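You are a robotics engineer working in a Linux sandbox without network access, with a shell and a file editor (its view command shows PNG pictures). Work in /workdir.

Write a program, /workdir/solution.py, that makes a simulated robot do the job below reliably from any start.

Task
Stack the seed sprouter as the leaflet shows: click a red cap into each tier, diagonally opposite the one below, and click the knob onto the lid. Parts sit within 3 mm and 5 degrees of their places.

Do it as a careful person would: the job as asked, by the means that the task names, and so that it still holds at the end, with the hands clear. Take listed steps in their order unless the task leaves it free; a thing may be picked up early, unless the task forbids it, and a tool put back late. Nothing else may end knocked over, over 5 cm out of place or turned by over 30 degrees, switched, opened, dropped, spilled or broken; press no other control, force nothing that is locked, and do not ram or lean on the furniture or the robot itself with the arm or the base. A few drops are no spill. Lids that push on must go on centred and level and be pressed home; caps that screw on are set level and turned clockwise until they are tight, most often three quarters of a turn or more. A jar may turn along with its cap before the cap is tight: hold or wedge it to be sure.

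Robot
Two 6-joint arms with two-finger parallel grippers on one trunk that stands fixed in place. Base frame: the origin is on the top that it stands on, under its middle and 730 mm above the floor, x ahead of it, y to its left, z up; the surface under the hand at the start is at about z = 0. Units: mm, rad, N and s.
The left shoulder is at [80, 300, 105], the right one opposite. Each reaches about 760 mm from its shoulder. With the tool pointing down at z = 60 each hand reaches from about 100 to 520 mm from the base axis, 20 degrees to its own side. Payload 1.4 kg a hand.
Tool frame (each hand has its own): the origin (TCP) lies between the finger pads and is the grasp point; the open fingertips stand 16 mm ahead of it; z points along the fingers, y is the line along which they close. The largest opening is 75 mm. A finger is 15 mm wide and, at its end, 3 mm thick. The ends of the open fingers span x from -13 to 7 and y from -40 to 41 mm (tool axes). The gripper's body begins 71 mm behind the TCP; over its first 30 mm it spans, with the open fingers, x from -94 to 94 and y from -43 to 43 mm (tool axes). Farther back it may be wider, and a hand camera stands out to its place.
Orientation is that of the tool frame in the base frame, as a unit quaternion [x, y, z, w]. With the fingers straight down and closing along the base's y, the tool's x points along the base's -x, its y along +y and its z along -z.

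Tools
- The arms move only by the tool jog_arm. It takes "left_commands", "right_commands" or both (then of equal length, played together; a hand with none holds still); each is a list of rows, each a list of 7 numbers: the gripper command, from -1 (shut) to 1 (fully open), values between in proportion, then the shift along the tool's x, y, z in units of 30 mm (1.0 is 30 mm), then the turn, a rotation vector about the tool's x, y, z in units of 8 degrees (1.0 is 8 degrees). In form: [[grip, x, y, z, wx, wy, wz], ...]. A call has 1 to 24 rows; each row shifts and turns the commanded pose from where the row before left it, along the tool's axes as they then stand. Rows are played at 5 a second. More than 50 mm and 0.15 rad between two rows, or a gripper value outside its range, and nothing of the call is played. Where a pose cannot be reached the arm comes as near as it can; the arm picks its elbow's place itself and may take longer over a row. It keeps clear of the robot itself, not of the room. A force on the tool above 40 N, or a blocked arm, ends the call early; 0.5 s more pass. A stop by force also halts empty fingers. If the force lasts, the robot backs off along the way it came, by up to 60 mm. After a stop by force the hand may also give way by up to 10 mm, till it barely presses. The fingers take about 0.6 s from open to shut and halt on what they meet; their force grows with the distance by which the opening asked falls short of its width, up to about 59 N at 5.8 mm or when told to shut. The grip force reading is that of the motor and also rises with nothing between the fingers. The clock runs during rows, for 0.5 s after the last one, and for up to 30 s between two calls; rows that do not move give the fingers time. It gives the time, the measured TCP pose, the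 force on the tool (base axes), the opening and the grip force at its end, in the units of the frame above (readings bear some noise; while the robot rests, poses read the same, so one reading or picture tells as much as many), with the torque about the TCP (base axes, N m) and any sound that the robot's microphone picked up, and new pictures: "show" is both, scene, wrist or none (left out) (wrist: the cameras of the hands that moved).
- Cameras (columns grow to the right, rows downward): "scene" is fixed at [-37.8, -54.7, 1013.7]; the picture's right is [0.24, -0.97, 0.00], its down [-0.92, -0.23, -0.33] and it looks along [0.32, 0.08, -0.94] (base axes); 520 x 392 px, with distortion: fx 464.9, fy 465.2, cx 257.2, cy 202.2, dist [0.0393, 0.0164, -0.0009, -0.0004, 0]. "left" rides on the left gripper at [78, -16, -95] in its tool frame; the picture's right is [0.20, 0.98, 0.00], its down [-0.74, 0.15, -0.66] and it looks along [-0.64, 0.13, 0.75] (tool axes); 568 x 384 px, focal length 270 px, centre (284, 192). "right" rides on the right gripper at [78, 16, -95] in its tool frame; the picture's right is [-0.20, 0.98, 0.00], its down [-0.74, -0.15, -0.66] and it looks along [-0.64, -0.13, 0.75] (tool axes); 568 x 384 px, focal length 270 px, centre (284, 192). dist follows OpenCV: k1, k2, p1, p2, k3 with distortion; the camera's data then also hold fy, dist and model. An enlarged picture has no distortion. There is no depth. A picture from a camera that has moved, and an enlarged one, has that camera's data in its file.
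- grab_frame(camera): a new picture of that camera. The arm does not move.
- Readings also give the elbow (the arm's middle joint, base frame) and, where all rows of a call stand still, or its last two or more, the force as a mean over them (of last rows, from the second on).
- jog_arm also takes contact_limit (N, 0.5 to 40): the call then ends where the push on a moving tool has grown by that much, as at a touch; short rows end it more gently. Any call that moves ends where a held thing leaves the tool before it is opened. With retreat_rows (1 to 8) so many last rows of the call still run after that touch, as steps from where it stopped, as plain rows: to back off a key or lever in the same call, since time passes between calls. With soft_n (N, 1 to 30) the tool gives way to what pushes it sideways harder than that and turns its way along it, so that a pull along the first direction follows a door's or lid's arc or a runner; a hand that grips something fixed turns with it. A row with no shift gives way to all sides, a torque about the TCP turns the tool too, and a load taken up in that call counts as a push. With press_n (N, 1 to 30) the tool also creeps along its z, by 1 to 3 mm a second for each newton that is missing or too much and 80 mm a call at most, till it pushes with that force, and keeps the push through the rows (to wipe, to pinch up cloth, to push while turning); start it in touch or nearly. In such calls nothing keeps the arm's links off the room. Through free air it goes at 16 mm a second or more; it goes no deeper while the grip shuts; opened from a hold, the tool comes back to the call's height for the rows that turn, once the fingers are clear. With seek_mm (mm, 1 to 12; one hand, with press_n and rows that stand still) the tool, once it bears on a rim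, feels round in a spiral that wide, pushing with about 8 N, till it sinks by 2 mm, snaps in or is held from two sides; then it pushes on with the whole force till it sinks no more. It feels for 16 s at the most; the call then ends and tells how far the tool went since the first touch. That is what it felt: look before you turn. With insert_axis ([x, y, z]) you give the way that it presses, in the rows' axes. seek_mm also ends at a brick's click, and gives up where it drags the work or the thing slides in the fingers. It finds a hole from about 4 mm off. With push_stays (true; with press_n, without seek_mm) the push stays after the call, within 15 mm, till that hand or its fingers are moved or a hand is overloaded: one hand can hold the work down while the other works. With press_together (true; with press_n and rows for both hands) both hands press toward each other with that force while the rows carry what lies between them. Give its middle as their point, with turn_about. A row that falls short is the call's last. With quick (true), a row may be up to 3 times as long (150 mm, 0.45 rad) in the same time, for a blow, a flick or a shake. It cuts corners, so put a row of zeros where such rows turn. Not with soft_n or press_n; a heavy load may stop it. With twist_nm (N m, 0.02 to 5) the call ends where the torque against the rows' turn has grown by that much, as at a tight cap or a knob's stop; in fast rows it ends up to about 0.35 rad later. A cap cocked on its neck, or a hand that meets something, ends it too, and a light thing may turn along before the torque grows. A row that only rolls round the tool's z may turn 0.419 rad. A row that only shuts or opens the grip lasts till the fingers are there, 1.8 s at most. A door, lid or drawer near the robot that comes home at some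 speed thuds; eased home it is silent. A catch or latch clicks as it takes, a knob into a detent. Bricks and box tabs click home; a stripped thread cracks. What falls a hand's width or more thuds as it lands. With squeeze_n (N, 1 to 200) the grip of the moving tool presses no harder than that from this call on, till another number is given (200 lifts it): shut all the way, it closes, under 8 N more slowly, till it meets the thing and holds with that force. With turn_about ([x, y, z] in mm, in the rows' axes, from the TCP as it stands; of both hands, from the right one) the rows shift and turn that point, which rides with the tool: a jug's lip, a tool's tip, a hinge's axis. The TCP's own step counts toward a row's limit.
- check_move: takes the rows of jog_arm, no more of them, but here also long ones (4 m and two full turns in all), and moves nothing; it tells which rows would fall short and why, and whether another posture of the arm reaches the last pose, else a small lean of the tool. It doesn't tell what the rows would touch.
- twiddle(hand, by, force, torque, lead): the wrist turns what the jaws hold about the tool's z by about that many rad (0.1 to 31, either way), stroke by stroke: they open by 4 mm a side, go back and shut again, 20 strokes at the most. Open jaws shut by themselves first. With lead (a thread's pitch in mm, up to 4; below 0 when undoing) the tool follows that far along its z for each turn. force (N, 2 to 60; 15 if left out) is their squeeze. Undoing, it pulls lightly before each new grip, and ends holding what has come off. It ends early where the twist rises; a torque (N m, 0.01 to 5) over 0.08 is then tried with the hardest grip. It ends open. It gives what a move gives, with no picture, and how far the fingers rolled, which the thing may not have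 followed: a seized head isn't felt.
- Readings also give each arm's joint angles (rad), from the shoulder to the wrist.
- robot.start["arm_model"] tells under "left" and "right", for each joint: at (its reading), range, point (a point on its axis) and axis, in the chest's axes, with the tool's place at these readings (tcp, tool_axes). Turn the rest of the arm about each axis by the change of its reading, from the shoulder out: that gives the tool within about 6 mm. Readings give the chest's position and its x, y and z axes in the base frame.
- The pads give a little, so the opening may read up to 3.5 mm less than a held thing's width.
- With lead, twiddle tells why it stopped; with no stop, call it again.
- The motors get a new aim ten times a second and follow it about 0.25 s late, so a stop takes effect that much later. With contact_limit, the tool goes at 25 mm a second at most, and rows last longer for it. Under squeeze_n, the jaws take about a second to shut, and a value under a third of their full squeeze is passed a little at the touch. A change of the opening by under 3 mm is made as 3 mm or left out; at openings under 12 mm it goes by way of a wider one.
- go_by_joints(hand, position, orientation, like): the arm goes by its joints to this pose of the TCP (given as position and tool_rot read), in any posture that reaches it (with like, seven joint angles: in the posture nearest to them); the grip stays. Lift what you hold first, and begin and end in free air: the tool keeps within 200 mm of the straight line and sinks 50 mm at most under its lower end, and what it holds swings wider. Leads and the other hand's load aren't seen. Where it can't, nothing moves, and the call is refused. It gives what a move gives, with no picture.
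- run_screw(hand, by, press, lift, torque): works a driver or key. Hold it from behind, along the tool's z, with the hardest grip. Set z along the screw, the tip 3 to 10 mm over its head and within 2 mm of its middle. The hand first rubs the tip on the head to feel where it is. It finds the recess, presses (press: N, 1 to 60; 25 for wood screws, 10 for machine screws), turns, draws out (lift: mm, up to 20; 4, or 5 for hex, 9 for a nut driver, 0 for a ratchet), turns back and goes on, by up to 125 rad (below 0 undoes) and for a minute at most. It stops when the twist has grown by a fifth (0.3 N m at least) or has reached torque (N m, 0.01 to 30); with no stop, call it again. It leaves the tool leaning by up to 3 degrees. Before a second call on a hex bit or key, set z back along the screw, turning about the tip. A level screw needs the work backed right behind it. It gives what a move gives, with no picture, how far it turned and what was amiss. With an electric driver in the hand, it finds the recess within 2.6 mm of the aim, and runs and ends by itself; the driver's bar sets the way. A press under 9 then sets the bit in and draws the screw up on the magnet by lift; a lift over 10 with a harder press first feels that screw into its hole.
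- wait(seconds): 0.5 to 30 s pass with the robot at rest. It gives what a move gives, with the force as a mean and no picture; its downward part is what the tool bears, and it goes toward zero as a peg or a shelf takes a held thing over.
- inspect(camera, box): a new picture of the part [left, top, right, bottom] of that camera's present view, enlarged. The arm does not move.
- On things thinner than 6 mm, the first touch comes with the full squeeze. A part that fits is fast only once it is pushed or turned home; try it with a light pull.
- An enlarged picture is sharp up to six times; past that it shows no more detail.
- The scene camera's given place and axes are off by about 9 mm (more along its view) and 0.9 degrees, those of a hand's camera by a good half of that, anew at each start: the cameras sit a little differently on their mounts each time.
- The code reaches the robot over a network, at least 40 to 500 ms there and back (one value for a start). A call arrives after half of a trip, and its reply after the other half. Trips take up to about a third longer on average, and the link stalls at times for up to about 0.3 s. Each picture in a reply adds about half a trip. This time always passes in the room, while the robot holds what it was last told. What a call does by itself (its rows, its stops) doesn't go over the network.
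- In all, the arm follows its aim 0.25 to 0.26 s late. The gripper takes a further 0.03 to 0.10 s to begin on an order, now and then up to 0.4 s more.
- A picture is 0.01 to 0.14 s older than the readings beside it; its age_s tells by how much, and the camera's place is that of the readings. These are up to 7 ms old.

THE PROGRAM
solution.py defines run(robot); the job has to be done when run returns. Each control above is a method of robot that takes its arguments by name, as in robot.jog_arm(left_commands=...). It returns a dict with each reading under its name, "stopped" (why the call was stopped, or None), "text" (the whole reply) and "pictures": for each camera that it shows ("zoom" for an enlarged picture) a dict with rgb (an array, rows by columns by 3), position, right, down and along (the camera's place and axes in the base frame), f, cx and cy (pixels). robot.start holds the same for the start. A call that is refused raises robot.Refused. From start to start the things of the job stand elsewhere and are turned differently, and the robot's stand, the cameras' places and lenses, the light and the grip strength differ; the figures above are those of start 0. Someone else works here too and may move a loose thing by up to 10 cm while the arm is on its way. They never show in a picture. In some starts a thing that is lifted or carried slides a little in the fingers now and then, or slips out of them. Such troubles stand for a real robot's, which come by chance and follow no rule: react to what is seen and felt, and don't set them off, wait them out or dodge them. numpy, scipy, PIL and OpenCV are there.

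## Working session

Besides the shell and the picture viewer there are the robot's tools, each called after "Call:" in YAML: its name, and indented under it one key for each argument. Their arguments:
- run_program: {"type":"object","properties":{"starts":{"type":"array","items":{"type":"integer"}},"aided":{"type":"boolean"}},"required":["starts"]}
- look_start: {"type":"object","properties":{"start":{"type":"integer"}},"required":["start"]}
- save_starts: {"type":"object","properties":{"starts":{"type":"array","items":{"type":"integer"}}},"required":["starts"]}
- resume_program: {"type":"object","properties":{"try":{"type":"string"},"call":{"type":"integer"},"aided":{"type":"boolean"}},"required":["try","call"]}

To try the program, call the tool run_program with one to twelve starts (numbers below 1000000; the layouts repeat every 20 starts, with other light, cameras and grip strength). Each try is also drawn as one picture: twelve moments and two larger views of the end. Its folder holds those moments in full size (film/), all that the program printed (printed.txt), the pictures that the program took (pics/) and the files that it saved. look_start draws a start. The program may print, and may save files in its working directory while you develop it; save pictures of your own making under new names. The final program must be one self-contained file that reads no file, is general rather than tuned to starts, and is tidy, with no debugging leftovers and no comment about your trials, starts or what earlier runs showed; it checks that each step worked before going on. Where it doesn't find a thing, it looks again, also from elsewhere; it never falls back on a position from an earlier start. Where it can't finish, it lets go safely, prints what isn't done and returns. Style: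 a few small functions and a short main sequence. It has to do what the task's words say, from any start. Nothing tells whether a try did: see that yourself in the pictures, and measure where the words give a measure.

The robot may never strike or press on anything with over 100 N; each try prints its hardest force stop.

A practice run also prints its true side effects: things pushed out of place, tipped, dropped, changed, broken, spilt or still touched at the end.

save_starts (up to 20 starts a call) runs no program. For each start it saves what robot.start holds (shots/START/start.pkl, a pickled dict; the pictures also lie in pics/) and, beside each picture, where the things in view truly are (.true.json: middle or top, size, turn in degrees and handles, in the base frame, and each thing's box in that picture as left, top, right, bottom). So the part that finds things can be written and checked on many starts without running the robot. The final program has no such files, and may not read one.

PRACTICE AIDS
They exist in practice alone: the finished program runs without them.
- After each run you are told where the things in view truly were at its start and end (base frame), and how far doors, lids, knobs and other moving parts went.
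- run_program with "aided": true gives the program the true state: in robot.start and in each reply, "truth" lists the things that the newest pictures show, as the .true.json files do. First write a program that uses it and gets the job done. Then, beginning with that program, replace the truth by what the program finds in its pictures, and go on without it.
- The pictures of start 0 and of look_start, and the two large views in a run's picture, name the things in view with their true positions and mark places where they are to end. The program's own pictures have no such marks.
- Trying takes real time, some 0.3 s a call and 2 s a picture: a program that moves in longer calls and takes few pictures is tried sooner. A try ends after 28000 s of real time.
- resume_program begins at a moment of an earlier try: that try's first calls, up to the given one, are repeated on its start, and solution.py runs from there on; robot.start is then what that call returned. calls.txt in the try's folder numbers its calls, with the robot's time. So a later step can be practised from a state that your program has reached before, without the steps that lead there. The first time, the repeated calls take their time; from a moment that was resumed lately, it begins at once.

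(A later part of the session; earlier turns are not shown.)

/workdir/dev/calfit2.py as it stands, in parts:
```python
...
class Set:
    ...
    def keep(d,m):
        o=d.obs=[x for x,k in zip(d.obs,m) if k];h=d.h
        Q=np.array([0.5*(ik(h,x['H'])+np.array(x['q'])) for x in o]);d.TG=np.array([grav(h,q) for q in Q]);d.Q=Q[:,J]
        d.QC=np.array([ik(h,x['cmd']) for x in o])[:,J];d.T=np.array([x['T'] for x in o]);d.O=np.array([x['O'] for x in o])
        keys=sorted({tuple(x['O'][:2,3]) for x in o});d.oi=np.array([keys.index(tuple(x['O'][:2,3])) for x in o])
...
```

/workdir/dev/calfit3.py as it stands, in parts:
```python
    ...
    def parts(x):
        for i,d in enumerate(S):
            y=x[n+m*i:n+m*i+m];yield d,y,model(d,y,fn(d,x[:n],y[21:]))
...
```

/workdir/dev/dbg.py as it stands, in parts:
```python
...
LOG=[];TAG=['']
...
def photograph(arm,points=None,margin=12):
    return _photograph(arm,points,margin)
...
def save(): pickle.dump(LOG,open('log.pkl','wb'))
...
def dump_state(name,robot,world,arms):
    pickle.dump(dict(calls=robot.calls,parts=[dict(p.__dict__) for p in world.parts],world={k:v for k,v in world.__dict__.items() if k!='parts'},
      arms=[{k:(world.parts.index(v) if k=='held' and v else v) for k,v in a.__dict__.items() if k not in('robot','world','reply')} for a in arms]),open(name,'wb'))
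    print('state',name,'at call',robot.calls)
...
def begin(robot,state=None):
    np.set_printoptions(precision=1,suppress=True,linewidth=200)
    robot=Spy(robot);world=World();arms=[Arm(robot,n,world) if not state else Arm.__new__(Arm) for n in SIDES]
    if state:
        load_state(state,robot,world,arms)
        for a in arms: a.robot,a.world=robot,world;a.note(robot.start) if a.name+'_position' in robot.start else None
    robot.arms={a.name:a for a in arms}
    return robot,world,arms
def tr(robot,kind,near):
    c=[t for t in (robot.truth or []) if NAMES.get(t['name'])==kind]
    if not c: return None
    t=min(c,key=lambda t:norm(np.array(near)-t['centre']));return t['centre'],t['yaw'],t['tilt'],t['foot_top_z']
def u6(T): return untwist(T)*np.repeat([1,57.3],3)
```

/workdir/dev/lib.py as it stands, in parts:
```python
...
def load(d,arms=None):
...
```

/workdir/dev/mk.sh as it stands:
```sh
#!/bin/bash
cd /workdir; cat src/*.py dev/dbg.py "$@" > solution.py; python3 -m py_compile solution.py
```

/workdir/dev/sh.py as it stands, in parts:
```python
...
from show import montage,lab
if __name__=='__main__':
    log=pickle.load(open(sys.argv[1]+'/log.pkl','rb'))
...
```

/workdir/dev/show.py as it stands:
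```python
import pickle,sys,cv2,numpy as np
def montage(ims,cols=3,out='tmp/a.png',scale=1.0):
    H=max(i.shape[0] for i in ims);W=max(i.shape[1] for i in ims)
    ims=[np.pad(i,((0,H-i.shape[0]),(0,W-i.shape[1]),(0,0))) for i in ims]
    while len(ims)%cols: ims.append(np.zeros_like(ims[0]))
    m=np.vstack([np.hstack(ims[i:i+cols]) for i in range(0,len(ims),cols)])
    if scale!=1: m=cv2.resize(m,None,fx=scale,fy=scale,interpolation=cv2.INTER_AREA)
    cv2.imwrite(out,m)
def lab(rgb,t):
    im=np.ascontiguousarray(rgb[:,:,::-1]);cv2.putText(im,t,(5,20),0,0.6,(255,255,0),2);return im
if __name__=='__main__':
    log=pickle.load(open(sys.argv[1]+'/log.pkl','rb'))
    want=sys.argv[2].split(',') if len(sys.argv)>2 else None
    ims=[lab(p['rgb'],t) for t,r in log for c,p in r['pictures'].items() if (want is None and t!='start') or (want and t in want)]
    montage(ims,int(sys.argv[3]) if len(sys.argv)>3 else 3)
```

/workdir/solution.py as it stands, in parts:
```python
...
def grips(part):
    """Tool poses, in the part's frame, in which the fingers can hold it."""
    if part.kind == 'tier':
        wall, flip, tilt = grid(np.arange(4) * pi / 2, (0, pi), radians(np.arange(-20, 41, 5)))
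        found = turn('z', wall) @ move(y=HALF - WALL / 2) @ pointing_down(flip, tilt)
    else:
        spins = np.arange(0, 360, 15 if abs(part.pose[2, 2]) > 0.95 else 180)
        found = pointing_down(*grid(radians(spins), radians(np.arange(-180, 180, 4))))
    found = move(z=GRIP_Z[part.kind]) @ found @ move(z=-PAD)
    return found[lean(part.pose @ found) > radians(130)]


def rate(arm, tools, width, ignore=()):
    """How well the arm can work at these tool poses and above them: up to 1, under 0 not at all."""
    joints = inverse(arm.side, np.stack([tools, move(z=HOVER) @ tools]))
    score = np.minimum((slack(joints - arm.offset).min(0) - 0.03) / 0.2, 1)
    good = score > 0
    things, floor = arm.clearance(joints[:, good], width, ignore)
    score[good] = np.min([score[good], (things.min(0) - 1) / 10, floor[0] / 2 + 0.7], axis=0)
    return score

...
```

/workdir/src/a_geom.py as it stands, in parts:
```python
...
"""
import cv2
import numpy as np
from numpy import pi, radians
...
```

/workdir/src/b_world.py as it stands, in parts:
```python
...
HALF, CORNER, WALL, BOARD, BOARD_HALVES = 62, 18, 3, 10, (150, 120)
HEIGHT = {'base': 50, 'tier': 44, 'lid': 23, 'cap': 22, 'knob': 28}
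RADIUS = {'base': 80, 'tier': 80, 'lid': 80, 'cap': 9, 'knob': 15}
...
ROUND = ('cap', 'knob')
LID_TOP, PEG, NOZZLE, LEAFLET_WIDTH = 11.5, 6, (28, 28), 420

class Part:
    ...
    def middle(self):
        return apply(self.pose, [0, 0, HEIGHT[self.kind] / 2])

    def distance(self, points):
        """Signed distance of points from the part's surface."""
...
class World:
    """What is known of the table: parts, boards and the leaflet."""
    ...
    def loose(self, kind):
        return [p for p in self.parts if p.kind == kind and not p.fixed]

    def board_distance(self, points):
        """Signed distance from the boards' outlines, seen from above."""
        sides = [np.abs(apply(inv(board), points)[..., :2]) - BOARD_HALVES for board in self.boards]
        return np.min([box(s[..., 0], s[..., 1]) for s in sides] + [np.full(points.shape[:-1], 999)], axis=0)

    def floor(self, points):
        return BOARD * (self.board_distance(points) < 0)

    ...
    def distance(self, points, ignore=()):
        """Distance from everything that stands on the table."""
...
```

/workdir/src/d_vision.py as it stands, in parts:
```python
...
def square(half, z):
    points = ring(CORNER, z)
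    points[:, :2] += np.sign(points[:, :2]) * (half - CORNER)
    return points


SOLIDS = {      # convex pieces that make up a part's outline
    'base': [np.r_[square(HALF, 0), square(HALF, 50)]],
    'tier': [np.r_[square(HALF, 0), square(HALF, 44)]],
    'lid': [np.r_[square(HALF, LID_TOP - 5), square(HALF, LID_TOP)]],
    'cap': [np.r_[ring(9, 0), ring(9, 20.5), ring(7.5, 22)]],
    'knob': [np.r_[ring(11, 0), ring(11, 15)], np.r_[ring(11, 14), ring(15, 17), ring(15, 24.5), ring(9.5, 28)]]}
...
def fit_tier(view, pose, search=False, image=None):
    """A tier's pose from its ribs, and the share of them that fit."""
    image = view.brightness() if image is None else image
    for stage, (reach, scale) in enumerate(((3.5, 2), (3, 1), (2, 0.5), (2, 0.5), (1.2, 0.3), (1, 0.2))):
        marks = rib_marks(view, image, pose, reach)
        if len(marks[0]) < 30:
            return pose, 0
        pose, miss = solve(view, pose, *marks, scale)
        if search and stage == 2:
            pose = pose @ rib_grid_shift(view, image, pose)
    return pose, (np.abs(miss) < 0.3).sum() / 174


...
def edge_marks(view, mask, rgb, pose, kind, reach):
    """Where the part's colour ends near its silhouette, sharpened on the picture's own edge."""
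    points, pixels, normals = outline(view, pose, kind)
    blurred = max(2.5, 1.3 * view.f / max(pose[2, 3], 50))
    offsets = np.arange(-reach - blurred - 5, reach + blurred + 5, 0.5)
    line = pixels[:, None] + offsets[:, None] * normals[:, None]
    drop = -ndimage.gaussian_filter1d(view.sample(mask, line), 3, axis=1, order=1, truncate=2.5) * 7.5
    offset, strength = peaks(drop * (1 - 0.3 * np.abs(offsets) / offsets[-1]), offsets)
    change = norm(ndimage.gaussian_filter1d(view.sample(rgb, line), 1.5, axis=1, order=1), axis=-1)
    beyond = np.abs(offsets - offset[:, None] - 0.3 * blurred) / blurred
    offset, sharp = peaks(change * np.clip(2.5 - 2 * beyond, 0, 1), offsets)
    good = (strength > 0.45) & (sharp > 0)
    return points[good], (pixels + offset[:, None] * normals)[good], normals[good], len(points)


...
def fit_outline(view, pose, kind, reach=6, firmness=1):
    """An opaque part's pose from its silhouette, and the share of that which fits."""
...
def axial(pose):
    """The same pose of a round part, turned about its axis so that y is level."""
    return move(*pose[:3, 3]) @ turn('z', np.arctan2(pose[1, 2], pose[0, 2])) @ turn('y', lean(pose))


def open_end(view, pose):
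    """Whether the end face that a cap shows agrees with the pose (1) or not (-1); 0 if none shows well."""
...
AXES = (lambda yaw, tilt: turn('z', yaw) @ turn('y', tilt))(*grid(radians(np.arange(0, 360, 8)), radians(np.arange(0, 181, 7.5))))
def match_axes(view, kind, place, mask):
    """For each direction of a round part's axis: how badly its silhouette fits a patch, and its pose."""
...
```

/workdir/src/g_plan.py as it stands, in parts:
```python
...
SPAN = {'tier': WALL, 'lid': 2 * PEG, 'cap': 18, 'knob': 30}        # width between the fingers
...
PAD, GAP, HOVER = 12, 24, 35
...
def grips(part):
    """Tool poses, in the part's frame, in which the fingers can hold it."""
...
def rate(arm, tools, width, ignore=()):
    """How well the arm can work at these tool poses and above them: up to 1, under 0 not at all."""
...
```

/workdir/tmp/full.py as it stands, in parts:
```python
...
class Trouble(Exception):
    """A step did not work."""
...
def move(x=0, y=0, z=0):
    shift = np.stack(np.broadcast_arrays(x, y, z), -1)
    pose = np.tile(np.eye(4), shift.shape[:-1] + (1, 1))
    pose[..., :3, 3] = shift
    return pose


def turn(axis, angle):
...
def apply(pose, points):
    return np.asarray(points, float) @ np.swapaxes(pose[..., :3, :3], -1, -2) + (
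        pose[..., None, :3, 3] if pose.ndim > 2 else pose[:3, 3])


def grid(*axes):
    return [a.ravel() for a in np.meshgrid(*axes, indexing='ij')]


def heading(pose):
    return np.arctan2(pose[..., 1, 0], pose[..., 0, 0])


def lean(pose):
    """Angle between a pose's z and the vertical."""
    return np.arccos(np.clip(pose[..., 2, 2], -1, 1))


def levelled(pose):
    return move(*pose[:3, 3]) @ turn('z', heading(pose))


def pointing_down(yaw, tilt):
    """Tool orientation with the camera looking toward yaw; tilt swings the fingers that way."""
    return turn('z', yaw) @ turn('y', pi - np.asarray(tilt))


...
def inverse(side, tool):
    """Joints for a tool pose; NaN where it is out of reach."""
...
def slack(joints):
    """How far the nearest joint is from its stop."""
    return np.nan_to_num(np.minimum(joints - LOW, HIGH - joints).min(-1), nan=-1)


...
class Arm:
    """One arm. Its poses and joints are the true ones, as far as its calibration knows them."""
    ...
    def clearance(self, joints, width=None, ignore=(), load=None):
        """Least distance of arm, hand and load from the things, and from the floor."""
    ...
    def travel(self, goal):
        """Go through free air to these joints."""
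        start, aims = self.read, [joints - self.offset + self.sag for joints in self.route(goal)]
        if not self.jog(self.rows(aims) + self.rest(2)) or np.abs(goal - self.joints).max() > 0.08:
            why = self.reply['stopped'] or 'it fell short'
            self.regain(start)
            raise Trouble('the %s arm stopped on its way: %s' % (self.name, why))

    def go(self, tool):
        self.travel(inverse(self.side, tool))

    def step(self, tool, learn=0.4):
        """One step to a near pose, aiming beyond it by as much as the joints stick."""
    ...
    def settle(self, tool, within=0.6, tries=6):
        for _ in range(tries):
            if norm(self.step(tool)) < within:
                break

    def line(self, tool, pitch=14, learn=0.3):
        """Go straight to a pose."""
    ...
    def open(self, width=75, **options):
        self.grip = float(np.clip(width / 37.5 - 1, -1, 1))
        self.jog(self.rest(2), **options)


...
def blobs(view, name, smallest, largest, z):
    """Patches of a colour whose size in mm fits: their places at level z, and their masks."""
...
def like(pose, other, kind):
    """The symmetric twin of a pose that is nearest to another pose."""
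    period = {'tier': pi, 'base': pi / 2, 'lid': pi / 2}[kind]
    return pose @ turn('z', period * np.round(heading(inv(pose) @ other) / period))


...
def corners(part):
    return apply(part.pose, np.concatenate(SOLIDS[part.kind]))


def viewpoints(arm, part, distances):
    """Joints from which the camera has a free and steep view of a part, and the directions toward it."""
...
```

View /workdir/tmp/a.png

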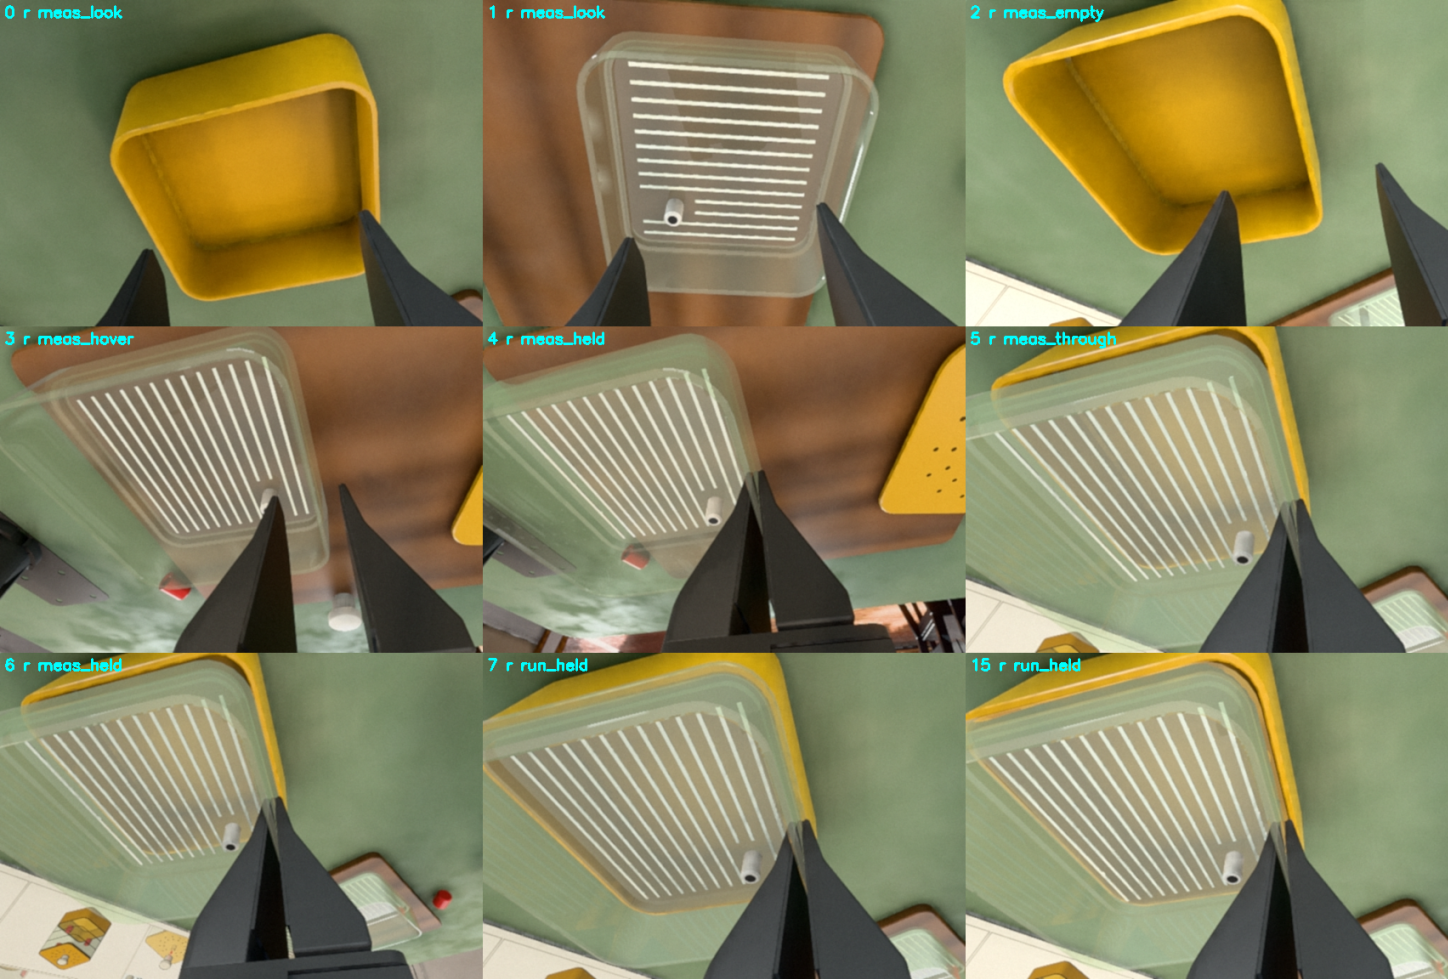

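```bash
cd /workdir; python3 - <<'E'
p='/workdir/src/b_world.py';s=open(p).read()
s=s.replace("LID_TOP, PEG, NOZZLE, LEAFLET_WIDTH = 11.5, 6, (28, 28), 420","FOOT, LID_TOP, PEG, NOZZLE, LEAFLET_WIDTH = 7, 12, 6, (28, 28), 420")
open(p,'w').write(s)
p='/workdir/src/d_vision.py';s=open(p).read()
s=s.replace("square(HALF, LID_TOP - 5)","square(HALF, FOOT)")
s=s.replace("normals[good], len(points)","normals[good], max(np.isfinite(sharp + drop.sum(1)).sum(), 0.3 * len(points))")
s=s.replace("""    return pose, (np.abs(miss) < 0.3).sum() / 174""","""    return pose, (np.abs(miss) < 0.3).sum() / 174""")
open(p,'w').write(s)
E
cat > src/h_find.py <<'E'

# ---------------------------------------------------------------- keeping track of the parts

def measure(arm, part, guess, reach=4):
    """The pose of a part that shows from here about where it is expected, or None."""
    view = photograph(arm, apply(guess, np.concatenate(SOLIDS[part.kind])), reach + 8)
    pose, share = fit(view, part, inv(view.camera) @ guess, reach)
    wrong_end = part.kind == 'cap' and open_end(view, pose) < 0
    return view.camera @ pose if share > 0.6 and not wrong_end else None


def approach_view(arm, part, distances, earlier=(), liking=None):
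    """Go to a near viewpoint of a part that differs from the earlier lines of sight; gives the new one."""
    joints, rays = viewpoints(arm, part, distances)
    if not len(joints):
        raise Trouble('the %s arm has no view of the %s' % (arm.name, part.kind))
    cost = np.abs(joints - arm.joints).sum(1) + sum(40 * np.maximum(rays @ ray - 0.8, 0) for ray in earlier)
    if liking is not None:
        cost -= 15 * np.minimum(np.abs(rays @ liking), 0.65)
    arm.travel(joints[cost.argmin()])
    return rays[cost.argmin()]


def unclaimed(world, part, place):
    """Whether no other known part accounts for something seen at this place."""
    near = 12 if part.kind in ROUND else 80
    return all(norm(p.middle[:2] - place[:2]) > near or abs(p.middle[2] - place[2]) > 25 + near
               for p in world.parts if p is not part and p.kind == part.kind)


def examine_round(arm, part):
    """Find out how a cap or the knob lies, from two sides or more."""
    kind, costs, rays, axis, sure = part.kind, 0, [], None, part.kind == 'knob'
    for _ in range(5):
        rays.append(approach_view(arm, part, (150, 180, 220), rays, None if sure else axis))
        view = photograph(arm, corners(part), 25)
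        patches = [p for p in blobs(view, kind, RADIUS[kind], 3 * RADIUS[kind], part.middle[2])
                   if unclaimed(arm.world, part, p[0])]
        cost, poses = match_axes(view, kind, *min(patches, key=lambda p: norm(p[0] - part.middle))) if patches else ([1], 0)
        if np.min(cost) > 0.06:
            if len(rays) > 1 and axis is None:
                break
            continue
        pose, share = fit_outline(view, inv(view.camera) @ poses[(costs + cost).argmin()], kind, 2)
        end, placed = open_end(view, pose) if kind == 'cap' else 0, view.camera @ pose
        costs, sure = costs + cost + (end * AXES[:, :3, 2] @ placed[:3, 2] < 0), sure or end != 0
        part.pose = axial(placed @ move(z=HEIGHT[kind]) @ turn('y', pi) if end < 0 else placed)
        if sure and share > 0.75 and axis is not None and abs(axis @ placed[:3, 2]) > 0.95:
            return True
        axis = placed[:3, 2]
    return False


def examine(arm, part):
    """Measure a part from close by."""
    if part.kind in ROUND:
        return examine_round(arm, part)
    rays = []
    for _ in range(2):
        rays.append(approach_view(arm, part, (220, 260, 310), rays))
        pose = measure(arm, part, part.pose, 12)
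        if pose is not None:
            part.pose = pose
            return True
    return False
E
cat > src/i_handle.py <<'E'

# ---------------------------------------------------------------- handling

SQUEEZE = {'tier': 30, 'lid': 40, 'cap': 40, 'knob': 40}


def check_hold(arm):
    """Measure how the part sits in the fingers."""
    part = arm.held
    if abs(arm.width - SPAN[part.kind] + 1) > (1.5 if part.kind == 'tier' else 4.5):
        raise Trouble('the fingers do not hold the %s' % part.kind)
    pose = measure(arm, part, arm.tool @ arm.hold)
    if pose is None:
        raise Trouble('the %s does not show in the fingers' % part.kind)
    arm.hold = inv(arm.tool) @ pose


def pick(arm, part, grip):
    arm.open(SPAN[part.kind] + GAP)
    arm.go(move(z=HOVER) @ part.pose @ grip)
    pose = measure(arm, part, part.pose)
    if pose is None:
        raise Trouble('the %s is not where it was' % part.kind)
    part.pose, tool = pose, pose @ grip
    arm.line(tool)
    arm.settle(tool)
    arm.open(0, squeeze_n=SQUEEZE[part.kind])
    arm.held, arm.hold = part, inv(arm.tool) @ pose
    arm.line(move(z=HOVER) @ tool)
    check_hold(arm)


def lower(arm, tool, beyond=7):
    """Come straight down to a pose until something bears the hand; gives the height above the pose."""
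    arm.line(move(z=7) @ tool)
    arm.settle(move(z=7) @ tool, 0.5)
    for z in np.arange(4, -beyond - 1, -2.5):
        short = arm.step(move(z=z) @ tool, 0)[2]
        if short > 4:
            break
    return z + short


def release(arm):
    """Let go where the hand is, and rise."""
    part, tool = arm.held, arm.tool
    arm.step(tool, 0)
    part.pose, arm.held = tool @ arm.hold, None
    arm.open(SPAN[part.kind] + GAP)
    arm.line(move(z=HOVER) @ tool)
E
cat >> dev/dbg.py <<'E'
_measure=measure
def measure(arm,part,guess,reach=4):
    global fit
    f=fit;keep=[]
    def fit(view,*a,**k):
        r=f(view,*a,**k);keep.append(r[1]);LOG[-1]['fit']=(part.kind,r[0]);LOG[-1]['tag']=sys._getframe(3).f_code.co_name+' '+part.kind;return r
    try: P=_measure(arm,part,guess,reach)
    finally: fit=f
    print(f'  [{arm.robot.calls} #{len(LOG)-1}]',sys._getframe(1).f_code.co_name,part.kind,'share %.2f'%keep[-1],None if P is None else np.r_[P[:3,3]-guess[:3,3],u6(inv(guess)@P)[3:]],'w %.1f'%arm.width)
    return P
E
cat > dev/e11.py <<'E'
def plan(arm,part,targets,pref=lambda T:0):
    G=grips(part);w=SPAN[part.kind]+GAP
    s=rate(arm,part.pose@G,w,[part] if part.kind!='tier' else []);G,s=G[s>0],s[s>0]
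    T=(targets[:,None]@G).reshape(-1,4,4)
    S=np.minimum(rate(arm,T,w,[part]).reshape(len(targets),-1),s)+np.reshape(pref(T)+np.zeros(len(T)),(len(targets),-1))
    i,j=np.unravel_index(S.argmax(),S.shape);print('plan',S.max().round(2),'tilts',np.degrees(pi-lean(part.pose@G[j])).round(),np.degrees(pi-lean(targets[i]@G[j])).round(),targets[i][:3,3]);return G[j],targets[i]
def run(robot):
    robot,world,arms=begin(robot,'/workdir/runs/017_start42/s1.pkl')
    try:
        a=arms[1];base=world.loose('base')[0];tier=a.held
        T=like(levelled(base.pose)@move(z=42),a.tool@a.hold,'base')
        print('rest',lower(a,T@inv(a.hold)));release(a);tier.pose=measure(a,tier,tier.pose);tier.fixed=True
        print(tier.middle,tr(robot,'tier',tier.middle))
        cap=min(world.loose('cap'),key=lambda p:p.pose[1,3])
        print(examine(a,cap),cap.middle,np.degrees([lean(cap.pose),heading(cap.pose)]),tr(robot,'cap',cap.middle))
        x,y,yaw=grid(np.arange(200,420,30),np.arange(-330,-100,30),radians(np.arange(0,360,15)))
        P=move(x,y)[::24,:3,3];ok=np.repeat((np.abs(world.board_distance(P))>30)&(world.distance(P+[0,0,20],[cap])>50),24)
        S=(move(x,y,np.repeat(world.floor(P),24)+9*np.sin(radians(14)))@turn('z',yaw)@turn('y',radians(14)))[ok]
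        G,T=plan(a,cap,S)
        pick(a,cap,G)
        a.go(move(z=HOVER)@T@G);check_hold(a)
        print('rest',lower(a,T@inv(a.hold)));photograph(a,apply(T,SOLIDS['cap'][0]),20);release(a)
        cap.pose=move(*cap.pose[:2,3],world.floor(cap.pose[:3,3]));measure(a,cap,cap.pose)
        print(examine(a,cap),cap.middle,np.degrees([lean(cap.pose),heading(cap.pose)]),tr(robot,'cap',cap.middle))
        dump_state('s2.pkl',robot,world,arms)
    finally: save()
E
dev/mk.sh dev/e11.py
```

```text
(no output)
```

Call:
resume_program:
  try: "017_start42"
  call: 176
  aided: true

```text
start 42: the program crashed; ended at 443 s after 18 calls; force stops 0; side effects: none; picture: runs/018_start42/film.png
truly, at the start (base frame, mm): sprouter base middle [245.0, -25.0, 25.0], turned 151.0 degrees; sprouting tier middle [268.0, 252.0, 32.0], turned -90.0 degrees; sprouting tier middle [422.0, 252.0, 32.0], turned -90.0 degrees; sprouting tier middle [270.0, -266.0, 32.0], turned -90.0 degrees; sprouter lid middle [485.0, -312.0, 22.0], turned -103.0 degrees; siphon cap middle [172.0, 329.0, 9.0], turned 55.0 degrees; siphon cap middle [428.0, 379.0, 19.0], turned -54.0 degrees; siphon cap middle [179.0, -381.0, 9.0], turned 111.0 degrees; sprouter knob middle [327.0, -433.0, 24.0], turned 63.0 degrees; sprouter tray board middle [345.0, 300.0, 5.0], turned -90.0 degrees; sprouter lid board middle [347.0, -314.0, 5.0], turned -90.0 degrees; leaflet middle [610.0, 0.0, 133.0], turned -90.0 degrees
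truly, at the end (base frame, mm): sprouter base middle [245.0, -25.0, 25.0], turned 151.0 degrees; sprouting tier middle [268.0, 252.0, 32.0], turned -90.0 degrees; sprouting tier middle [403.0, 293.0, 32.0], turned -90.0 degrees; sprouting tier middle [244.0, -24.0, 65.0], turned 61.0 degrees; sprouter lid middle [485.0, -312.0, 22.0], turned -103.0 degrees; siphon cap middle [172.0, 329.0, 9.0], turned 55.0 degrees; siphon cap middle [426.0, 378.0, 19.0], turned -142.0 degrees; siphon cap middle [179.0, -381.0, 9.0], turned 111.0 degrees; sprouter knob middle [327.0, -433.0, 24.0], turned 63.0 degrees; sprouter lid board middle [347.0, -314.0, 5.0], turned -90.0 degrees; sprouter tray board middle [345.0, 300.0, 5.0], turned -90.0 degrees
rest 0.679568024433209
  [190 #0] run tier share 0.99 [-0.2 -0.4 -0.2  0.7 -0.3  0. ] w 26.7
[249.6 -24.1  65.9] ([244.0, -24.0, 65.0], 61.0, 0, [43.0, 87.0])
True [ 182.7 -383.    10.9] [ 91.1 111. ] ([179.0, -381.0, 9.0], 111.0, 90, [0.0, 18.0])
Traceback (most recent call last):
  File "solution.py", line 1253, in run
    G,T=plan(a,cap,S)
        ~~~~^^^^^^^^^
  File "solution.py", line 1240, in plan
    i,j=np.unravel_index(S.argmax(),S.shape);print('plan',S.max().round(2),'tilts',np.degrees(pi-lean(part.pose@G[j])).round(),np.degrees(pi-lean(targets[i]@G[j])).round(),targets[i][:3,3]);return G[j],targets[i]
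                         ~~~~~~~~^^
ValueError: attempt to get argmax of an empty sequence
```

```bash
cd /workdir; cat >> dev/lib.py <<'E'
def offline(state):
    S=pickle.load(open(state,'rb'));world=World();world.__dict__.update(S['world']);arms=[]
    for d in S['parts']:
        p=Part(d['kind'],d['pose']);p.__dict__.update(d);world.parts.append(p)
    for d in S['arms']:
        a=Arm.__new__(Arm);a.__dict__.update(d);a.world=world;arms.append(a)
        if a.held is not None: a.held=world.parts[a.held]
    return world,arms
E
cat > tmp/t.py <<'E'
exec(open('/workdir/dev/lib.py').read())
world,arms=offline('runs/015_start42/s0.pkl');a=arms[1]
cap=min(world.loose('cap'),key=lambda p:p.pose[1,3]);cap.pose=move(182.7,-383,10.9)@turn('z',radians(111))@turn('y',pi/2)@move(z=-11)
G=grips(cap);T=cap.pose@G;J=inverse(a.side,T)
th,fl=a.clearance(J,42,[cap])
for t,j,x,f,r in zip(T,J,th,fl,rate(a,T,42,[cap])): print(np.degrees([heading(t),np.arcsin(-t[2,0])]).round(),'%.2f %.1f %.1f %.2f'%(slack(j),x,f,r))
E
OMP_NUM_THREADS=1 python3 tmp/t.py
```

```text
[-69. -46.] 0.15 -32.3 -13.8 -6.22
[-69. -42.] 0.15 -36.4 -6.4 -3.74
[-69. -38.] 0.16 -37.7 -4.4 -3.87
[-69. -34.] 0.17 -32.3 -4.3 -3.33
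[-69. -30.] 0.19 -26.5 -4.2 -3.01
[-69. -26.] 0.21 -20.7 -4.2 -3.20
[-69. -22.] 0.23 -17.3 -4.1 -3.24
[-69. -18.] 0.20 -20.4 -3.9 -3.12
[-69. -14.] 0.09 -22.2 -3.8 -2.86
[-69. -10.] -0.02 -22.6 -3.6 -0.16
[-69.  -6.] -0.11 -21.6 -3.4 -0.65
[-69.  -2.] -0.20 -19.2 -3.2 -1.09
[-69.   2.] -0.28 -15.8 -3.3 -1.50
[-69.   6.] -0.36 -11.5 -3.6 -1.86
[-69.  10.] -0.42 -8.9 -3.9 -2.20
[-69.  14.] -0.49 -5.6 -4.3 -2.50
[-69.  18.] -0.54 -1.4 -4.5 -2.77
[-69.  22.] -0.59 3.6 -4.8 -3.02
[-69.  26.] -0.64 9.1 -5.1 -3.25
[-69.  30.] -0.68 15.0 -5.3 -3.46
[-69.  34.] -0.72 20.9 -5.6 -3.66
[-69.  38.] -0.75 26.2 -5.8 -3.84
[-69.  42.] -0.79 31.0 -5.7 -4.01
[-69.  46.] -0.82 35.2 -5.5 -4.17
[111. -50.] 0.14 43.3 -21.2 -0.13
[111. -46.] 0.18 43.2 -13.8 -6.22
[111. -42.] 0.22 43.1 -9.5 -4.03
[111. -38.] 0.26 43.1 -4.7 -1.63
[111. -34.] 0.30 43.0 -4.4 -1.52
[111. -30.] 0.34 43.0 -4.3 -1.47
[111. -26.] 0.38 42.9 -4.2 -1.41
[111. -22.] 0.42 42.6 -4.1 -1.34
[111. -18.] 0.45 40.8 -3.9 -1.26
[111. -14.] 0.49 38.8 -3.8 -1.18
[111. -10.] 0.52 36.6 -3.6 -1.10
[111.  -6.] 0.56 34.2 -3.4 -1.00
[111.  -2.] 0.58 31.8 -3.2 -0.90
[111.   2.] 0.57 29.3 -3.1 -0.87
[111.   6.] 0.53 26.9 -3.2 -0.90
[111.  10.] 0.49 25.4 -3.2 -0.92
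[111.  14.] 0.45 24.7 -3.3 -0.94
[111.  18.] 0.42 24.5 -3.3 -0.97
[111.  22.] 0.38 21.5 -3.4 -1.01
[111.  26.] 0.35 14.8 -3.5 -1.06
[111.  30.] 0.32 7.0 -3.6 -1.11
[111.  34.] 0.29 -0.3 -3.7 -1.16
[111.  38.] 0.27 -6.9 -3.8 -1.22
[111.  42.] 0.24 -12.6 -4.0 -1.36
[111.  46.] 0.23 -17.1 -4.1 -1.81
```

```bash
cd /workdir; cat > src/g_plan.py <<'E'

# ---------------------------------------------------------------- choosing grips

THICKNESS = {'tier': WALL, 'lid': 2 * PEG, 'cap': 18, 'knob': 30}
GRIP_Z = {'tier': 26, 'lid': LID_TOP + 6.5, 'cap': 12, 'knob': 20}
PAD, GAPS, HOVER = 12, (24, 10), 35
Move = namedtuple('Move', 'score arm grip width target')


def upright(pose):
    return lean(pose) < radians(12)


def spins(count):
    return turn('z', np.arange(count) * 2 * pi / count)


def grips(part):
    """Tool poses, in the part's frame, in which the fingers can hold it."""
    origin, tilts = move(z=GRIP_Z[part.kind]), radians(np.arange(-180, 180, 4))
    if part.kind == 'tier':
        wall, flip, tilt = grid(np.arange(4) * pi / 2, (0, pi), radians(np.arange(-20, 41, 5)))
        found = origin @ turn('z', wall) @ move(y=HALF - WALL / 2) @ pointing_down(flip, tilt)
    elif abs(part.pose[2, 2]) > 0.95:
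        found = origin @ pointing_down(*grid(radians(np.arange(0, 360, 15)), tilts))
    else:
        found = pointing_down(*grid((0, pi), tilts))
        found = np.r_[origin @ found, move(z=HEIGHT[part.kind] / 2) @ turn('x', pi / 2) @ found[::2]]
    found = found @ move(z=-PAD)
    return found[lean(part.pose @ found) > radians(129)]


def span(kind, grip):
    """Width of a part between the fingers."""
    return np.where(np.abs(grip[..., 2, 1]) > 0.7, HEIGHT[kind], THICKNESS[kind])


def rate(arm, tools, width, ignore=()):
    """How well the arm can work at these tool poses and above them: up to 1, under 0 not at all."""
    joints = inverse(arm.side, np.stack([tools, move(z=HOVER) @ tools]))
    score = np.minimum((slack(joints - arm.offset).min(0) - 0.03) / 0.2, 1) - 2 * (lean(tools) < radians(128))
    good = score > 0
    things, floor = arm.clearance(joints[:, good], width, ignore)
    score[good] = np.min([score[good], (things.min(0) - 1) / 10, floor[0] / 3 + 0.5], axis=0)
    return score


def best_move(arm, part, targets, merits, liking):
    """The best grip, and target, for taking a part to one of these poses."""
    best, choices = Move(-9, arm, None, 0, None), grips(part)
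    for gap, handicap in zip(GAPS, (0, 0.35)):
        for width in np.unique(span(part.kind, choices)) + gap:
            found = choices[span(part.kind, choices) + gap == width]
            first = rate(arm, part.pose @ found, width, [part] * (part.kind != 'tier'))
            order = np.argsort(-first - 0.3 * arm.random.random(len(first)))[:120]
            found, first = found[order][first[order] > 0], first[order][first[order] > 0]
            if len(found) and best.score < 1 - handicap - 0.4:
                tools = targets[:, None] @ found
                scores = np.minimum(np.minimum(rate(arm, tools, width, [part]), first), merits[:, None])
                scores = np.where(scores > 0, scores + liking(part.pose @ found, tools, targets[:, None]) - handicap, -9)
                i, j = np.unravel_index(scores.argmax(), scores.shape)
                best = max(best, Move(scores[i, j], arm, found[j], width, targets[i]), key=lambda m: m.score)
    return best


def reach(arm, places):
    return norm(places[..., :2] - [60, 300 * arm.side], axis=-1)


def spots(arms, part, count=10):
    """Flat and free places for a part that these arms reach, and how good they are."""
    world, size = arms[0].world, RADIUS[part.kind]
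    places = np.stack(grid(np.arange(110, 470, 15), np.arange(-520, 480, 15), [0.]), -1)
    places[:, 2], edge = world.floor(places), world.board_distance(places)
    merit = np.min([np.maximum(-edge - 0.6 * size, edge - size - 3) / 25,
                    (world.distance(places + [0, 0, 11], [part]) - size - 3) / (15 if size > 20 else 60)]
                   + [np.minimum(reach(a, places) - 140, 540 - reach(a, places)) / 110 for a in arms], axis=0).clip(None, 1)
    rank, chosen = merit - norm(places - part.middle, axis=1) / 3000, []
    for _ in range(count):
        chosen.append(rank.argmax())
        rank[norm(places - places[chosen[-1]], axis=1) < 40] = -9
    return places[chosen], merit[chosen]


def resting(arm, builder, part, leans):
    """The best way to set a part down for the building arm, leaning by one of these angles."""
    places, merits = spots([arm, builder], part)
    index, yaw, tilt = grid(np.arange(len(places)), radians(np.arange(0, 360, 20)), radians(leans))
    targets = turn('z', yaw) @ turn('y', tilt)
    targets[:, :3, 3] = places[index] - apply(targets, np.concatenate(SOLIDS[part.kind]))[..., 2:].min(1) * [0, 0, 1]

    def liking(first, tools, targets):
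        slant = np.maximum(pi - lean(first), pi - lean(tools))
        way = norm(targets[..., :2, 3] - part.middle[:2], axis=-1)
        return -0.2 * slant - way / 3000 - np.abs(lean(targets) - radians(leans[0]))
    return best_move(arm, part, targets, merits[index], liking)


def plan(arms, part, goals):
    """The next move of a part: onto the stack if that goes well, else to where it stands handier."""
    builder = min(arms, key=lambda arm: reach(arm, goals[0, :3, 3]))
    near = [arm for arm in arms if reach(arm, part.middle) < 640]

    def liking(first, tools, _):
        return -0.3 * (pi - lean(tools)) - 0.2 * (pi - lean(first))

    def best(moves):
        return max([Move(-9, *[None] * 4), *moves], key=lambda m: m.score)

    if part.kind not in ROUND or upright(part.pose):
        direct = best(best_move(arm, part, goals, np.ones(len(goals)), liking)
                      for arm in (near if part.kind == 'tier' else [builder]))
        steps = [direct, lambda arm: resting(arm, builder, part, (0,))]
    ...
E
echo
```

```text
(no output)
```

```bash
cd /workdir; python3 - <<'E'
p='/workdir/src/g_plan.py';s=open(p).read()
s=s[:s.index("def plan(")]+'''def placing(arm, builder, part, goals):
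    """The best way to take a part straight to its place in the stack."""
    merit = ((480 if part.kind in ROUND else 600) - reach(arm, goals[:, :3, 3])) / 100
    return best_move(arm, part, goals, merit.clip(0.6 if arm is builder else -1, 1),
                     lambda first, tools, _: -0.3 * (pi - lean(tools)) - 0.2 * (pi - lean(first)))


def plan(arms, part, goals):
    """A part's next move, and whether it is the last: onto the stack, else to where it stands handier."""
    builder = min(arms, key=lambda arm: reach(arm, goals[0, :3, 3]))

    def best(way, aim):
        return max((way(arm, builder, part, aim) for arm in arms if reach(arm, part.middle) < 680), key=lambda m: m.score)

    ready = part.kind not in ROUND or upright(part.pose)
    first = best(placing, goals) if ready else best(resting, (5, 12, 19))
    second = first if first.score > 0.1 else best(resting, (0,) if ready else (90, 100, 108))
    if first.score > max(second.score - 0.5, -2):
        return first, ready
    if second.score < -2:
        raise Trouble('no way to grip the %s' % part.kind)
    return second, False
'''
s=s.replace("Move = namedtuple('Move', 'score arm grip width target')","Move = namedtuple('Move', 'score arm grip width target', defaults=(-9, None, None, None, None))")
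s=s.replace("Move(-9, arm, None, 0, None)","Move()")
open(p,'w').write(s)
p='/workdir/src/a_geom.py';s=open(p).read()
s=s.replace("import cv2\n","from collections import namedtuple\n\nimport cv2\n",1)
open(p,'w').write(s)
E
cat > dev/t_plan.py <<'E'
exec(open('/workdir/dev/lib.py').read())
import json,time
NAMES={'sprouter base':'base','sprouting tier':'tier','sprouter lid':'lid','siphon cap':'cap','sprouter knob':'knob'}
def scene(s,rng):
    th={}
    for f in glob.glob(f'shots/{s}/pics/*true.json')+glob.glob(f'shots/{s+20}/pics/*true.json'):
        for t in json.load(open(f))['things']: th[t['name'],tuple(np.round(np.array(t['centre'])/8))]=t
    w,arms=offline('runs/015_start42/s0.pkl');w.parts=[];w.boards=[]
    for t in th.values():
        k=NAMES.get(t['name']);c=t['centre']
        if k:
            if any(p.kind==k and norm(p.middle-c)<15 for p in w.parts): continue
            T=move(*c)@turn('z',radians(t['yaw']) if k not in ROUND else rng.uniform(0,7))@turn('y',radians(t['tilt']) if k in ROUND else 0)@move(z=-HEIGHT[k]/2)
            w.parts.append(Part(k,T))
        elif 'board' in t['name'] and c[2]>0: w.boards.append(move(c[0],c[1])@turn('z',radians(t['yaw']+90)))
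        elif t['name']=='leaflet': w.leaflet=(c[0]-99,c[1]-213,c[1]+213)
    if not any(t['name']=='leaflet' for t in th.values()): w.leaflet=(511,-413,13)
    return w,arms
if __name__=='__main__':
  for s in map(int,sys.argv[1:]) if len(sys.argv)>1 else range(20):
    rng=np.random.default_rng(s);w,arms=scene(s,rng);below=w.loose('base')[0];t0=time.time();o=[]
    for k in ['tier','cap']*3+['lid','knob']:
        if not w.loose(k): o.append('none');continue
        goals=seats(w,k) if 'seats' in globals() else None
        if k in('tier','lid'): goals=below.pose@move(z=HEIGHT[below.kind]-FOOT)@(spins(4) if below.kind=='base' or k=='lid' else turn('z',[pi]))
        else: goals=below.pose@(move(*NOZZLE,3) if k=='cap' else move(z=LID_TOP))@spins(24)
        p=min(w.loose(k),key=lambda p:norm(p.middle-below.middle));t=k+':'
        for n in range(5):
            try: m,last=plan(arms,p,goals)
            except Trouble as e: t+=' FAIL';p.pose=goals[0];break
            t+=f" {m.arm.name[0]}{m.score:.1f}"+('' if m.width-span(k,m.grip)>20 else 'n')+('e' if abs(m.grip[2,1])>.7 else '')+(f"/{np.degrees(pi-lean(m.target@m.grip)):.0f}" if last else f"({np.degrees(lean(m.target)):.0f})")
            p.pose=m.target
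            if last: break
            if k in ROUND: p.pose=move(*m.target[:2,3],w.floor(m.target[:3,3])) if lean(m.target)<.5 else move(*p.middle[:2],w.floor(p.middle)+RADIUS[k])@turn('z',heading(axial(m.target)))@turn('y',pi/2)@move(z=-HEIGHT[k]/2)
        p.fixed=True;o.append(t)
        if k not in ROUND: below=p
    print(s,'%.0fs'%(time.time()-t0),' | '.join(o),flush=True)
E
(OMP_NUM_THREADS=1 python3 dev/t_plan.py 0 1 2 3 4 5 6 7 8 9 > tmp/p1.txt 2>&1 &) ; OMP_NUM_THREADS=1 timeout 560 python3 dev/t_plan.py 10 11 12 13 14 15 16 17 18 19 > tmp/p2.txt 2>&1; sleep 5; cat tmp/p1.txt tmp/p2.txt
```

```text
0 11s tier: r1.0/0 | cap: r0.7(12) r0.4/0 | tier: r0.8/20 | cap: r0.8(5) r0.4/0 | tier: l0.7/35 | cap: l0.8(5) l1.0(0) l1.0(0) l1.0(0) l1.0(0) | lid: r0.8/24 | knob: r0.8/28
1 7s tier: r1.0/5 | cap: l0.9(90) l0.7(12) r0.4/0 | tier: r0.9/15 | cap: l0.9(90) l1.0(90) l1.0(90) l1.0(90) l1.0(90) | tier: l0.8(0) l0.7/40 | cap: r0.8(5) r0.2/12 | lid: r0.8/24 | knob: r0.8/28
2 12s tier: r1.0/0 | cap: l0.4n(5) r0.4/0 | tier: l0.8/20 | cap: r0.1(90) r0.7(12) r1.0(0) r1.0(0) r1.0(0) | tier: l0.8/20 | cap: l0.7(5) r1.0(0) r1.0(0) r1.0(0) r1.0(0) | lid: r0.8/24 | knob: r0.8/28
3 20s tier: r1.0/0 | cap: l0.9(90) l0.5(19) r1.0(0) r1.0(0) r1.0(0) | tier: r0.6/25 | cap: r0.6n(90) r1.0(90) r1.0(90) r1.0(90) r1.0(90) | tier: r0.7/35 | cap: l0.7(12) l1.0(0) l1.0(0) l1.0(0) l1.0(0) | lid: r0.8/24 | knob: r0.8/28
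4 16s tier: r1.0/5 | cap: l0.8(5) l1.0(0) l1.0(0) l1.0(0) l1.0(0) | tier: l0.5(0) l0.7/30 | cap: l0.6(5) r0.4/0 | tier: r0.8/20 | cap: r0.4(19) r0.9(0) r1.0(0) r1.0(0) r1.0(0) | lid: r0.7/32 | knob: r0.8/28
5 13s tier: r1.0/5 | cap: r0.9e(90) r0.7(12) r1.0(0) r1.0(0) r1.0(0) | tier: l0.9/15 | cap: l0.5(19) r0.3/0 | tier: l0.8/25 | cap: l0.9(90) l0.7(12) l1.0(0) l1.0(0) l1.0(0) | lid: r0.8/24 | knob: r0.8/28
6 11s tier: r1.0/0 | cap: r0.8(5) r0.4/0 | tier: r0.9/15 | cap: l0.6(5) r0.2/12 | tier: l0.3/35 | cap: r0.7(12) l1.0(0) l1.0(0) l1.0(0) l1.0(0) | lid: r0.8/24 | knob: r0.8/28
7 11s tier: r1.0/0 | cap: l0.9e(90) l1.0(90) l1.0(90) l1.0(90) l1.0(90) | tier: r0.9/15 | cap: r0.7(5) r0.4/0 | tier: r0.8(0) r0.9(0) r0.9(0) r0.9(0) r0.9(0) | cap: r0.9e(90) r1.0(90) r1.0(90) r1.0(90) r1.0(90) | lid: r1.0/0 | knob: r1.0/4
10 16s tier: r1.0/0 | cap: r0.5(90) r0.3(19) r1.0(0) r1.0(0) r1.0(0) | tier: r0.9/15 | cap: l0.7(12) r0.3/4 | tier: l1.0(0) l1.0(0) r0.3/15 | cap: l0.8(5) l1.0(0) l1.0(0) l1.0(0) l1.0(0) | lid: r0.7/32 | knob: r0.7/36
11 2s tier: r1.0/0 | cap: l0.8(5) r0.3/8 | tier: r0.8/20 | cap: l0.7(12) r0.4/0 | tier: r0.8/20 | cap: r1.0(90) r0.5(19) r0.2/12 | lid: r0.8/28 | knob: r0.7/28
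12 3s tier: l1.0/5 | cap: FAIL | tier: r0.9/15 | cap: l0.9(90) l1.0(90) l1.0(90) l1.0(90) l1.0(90) | tier: l0.8/20 | none | lid: r0.8/24 | knob: r0.8/28
13 10s tier: l0.9/15 | cap: l0.2(19) r0.4/0 | tier: r0.9/10 | cap: l0.9(90) l1.0(90) l1.0(90) l1.0(90) l1.0(90) | tier: l0.7(0) r0.6/15 | cap: r1.0(90) r0.1(19) r1.0(0) r1.0(0) r1.0(0) | lid: r0.8/24 | knob: r0.8/28
14 8s tier: r1.0/0 | cap: r0.6(12) r0.4/0 | tier: l0.8/20 | cap: l0.5(12) l0.3/4 | tier: l0.8/20 | cap: l0.7(5) r1.0(0) r1.0(0) r1.0(0) r1.0(0) | lid: r0.8/24 | knob: FAIL
15 9s tier: r0.9/0 | cap: l0.2(19) r0.4/0 | tier: l0.8/20 | cap: r0.9(90) r1.0(90) r0.3(19) r1.0(0) r1.0(0) | tier: l0.9(0) l1.0(0) l1.0(0) l1.0(0) l1.0(0) | cap: l-0.3ne(90) l1.0(90) l1.0(90) l1.0(90) l1.0(90) | lid: r0.9/12 | knob: r0.9/8
16 5s tier: r1.0/5 | cap: r0.1(5) r0.4/0 | tier: l0.8/20 | cap: l0.3n(12) l0.3/0 | tier: l0.7/30 | cap: l0.8e(90) l0.9e(90) l0.9e(90) l0.9e(90) l0.9e(90) | lid: r0.8/24 | knob: r0.6(5) l0.8/28
17 17s tier: r1.0/0 | cap: r0.8(5) r1.0(0) r1.0(0) r1.0(0) r1.0(0) | tier: r0.9/10 | cap: l0.4(19) r0.4/0 | tier: l0.9(0) r0.8/20 | cap: l0.4(19) l1.0(0) l1.0(0) l1.0(0) l1.0(0) | lid: r0.8/24 | knob: r0.7(90) r0.8(5) r0.8/28
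18 14s tier: r1.0/0 | cap: r0.5(19) r1.0(0) r1.0(0) r1.0(0) r1.0(0) | tier: r0.9/15 | cap: r0.8(5) r0.4/0 | tier: r0.7/35 | cap: l0.9e(90) l0.8(5) l1.0(0) l1.0(0) l1.0(0) | lid: r0.8/28 | knob: r0.7/28
19 17s tier: r1.0/0 | cap: r0.7(12) r0.4/0 | tier: r0.2/0 | cap: l0.9(90) l1.0(90) l1.0(90) l1.0(90) l1.0(90) | tier: l0.7/30 | cap: l0.9(0) l1.0(0) l1.0(0) l1.0(0) l1.0(0) | lid: r0.8/28 | knob: r0.7/32
```

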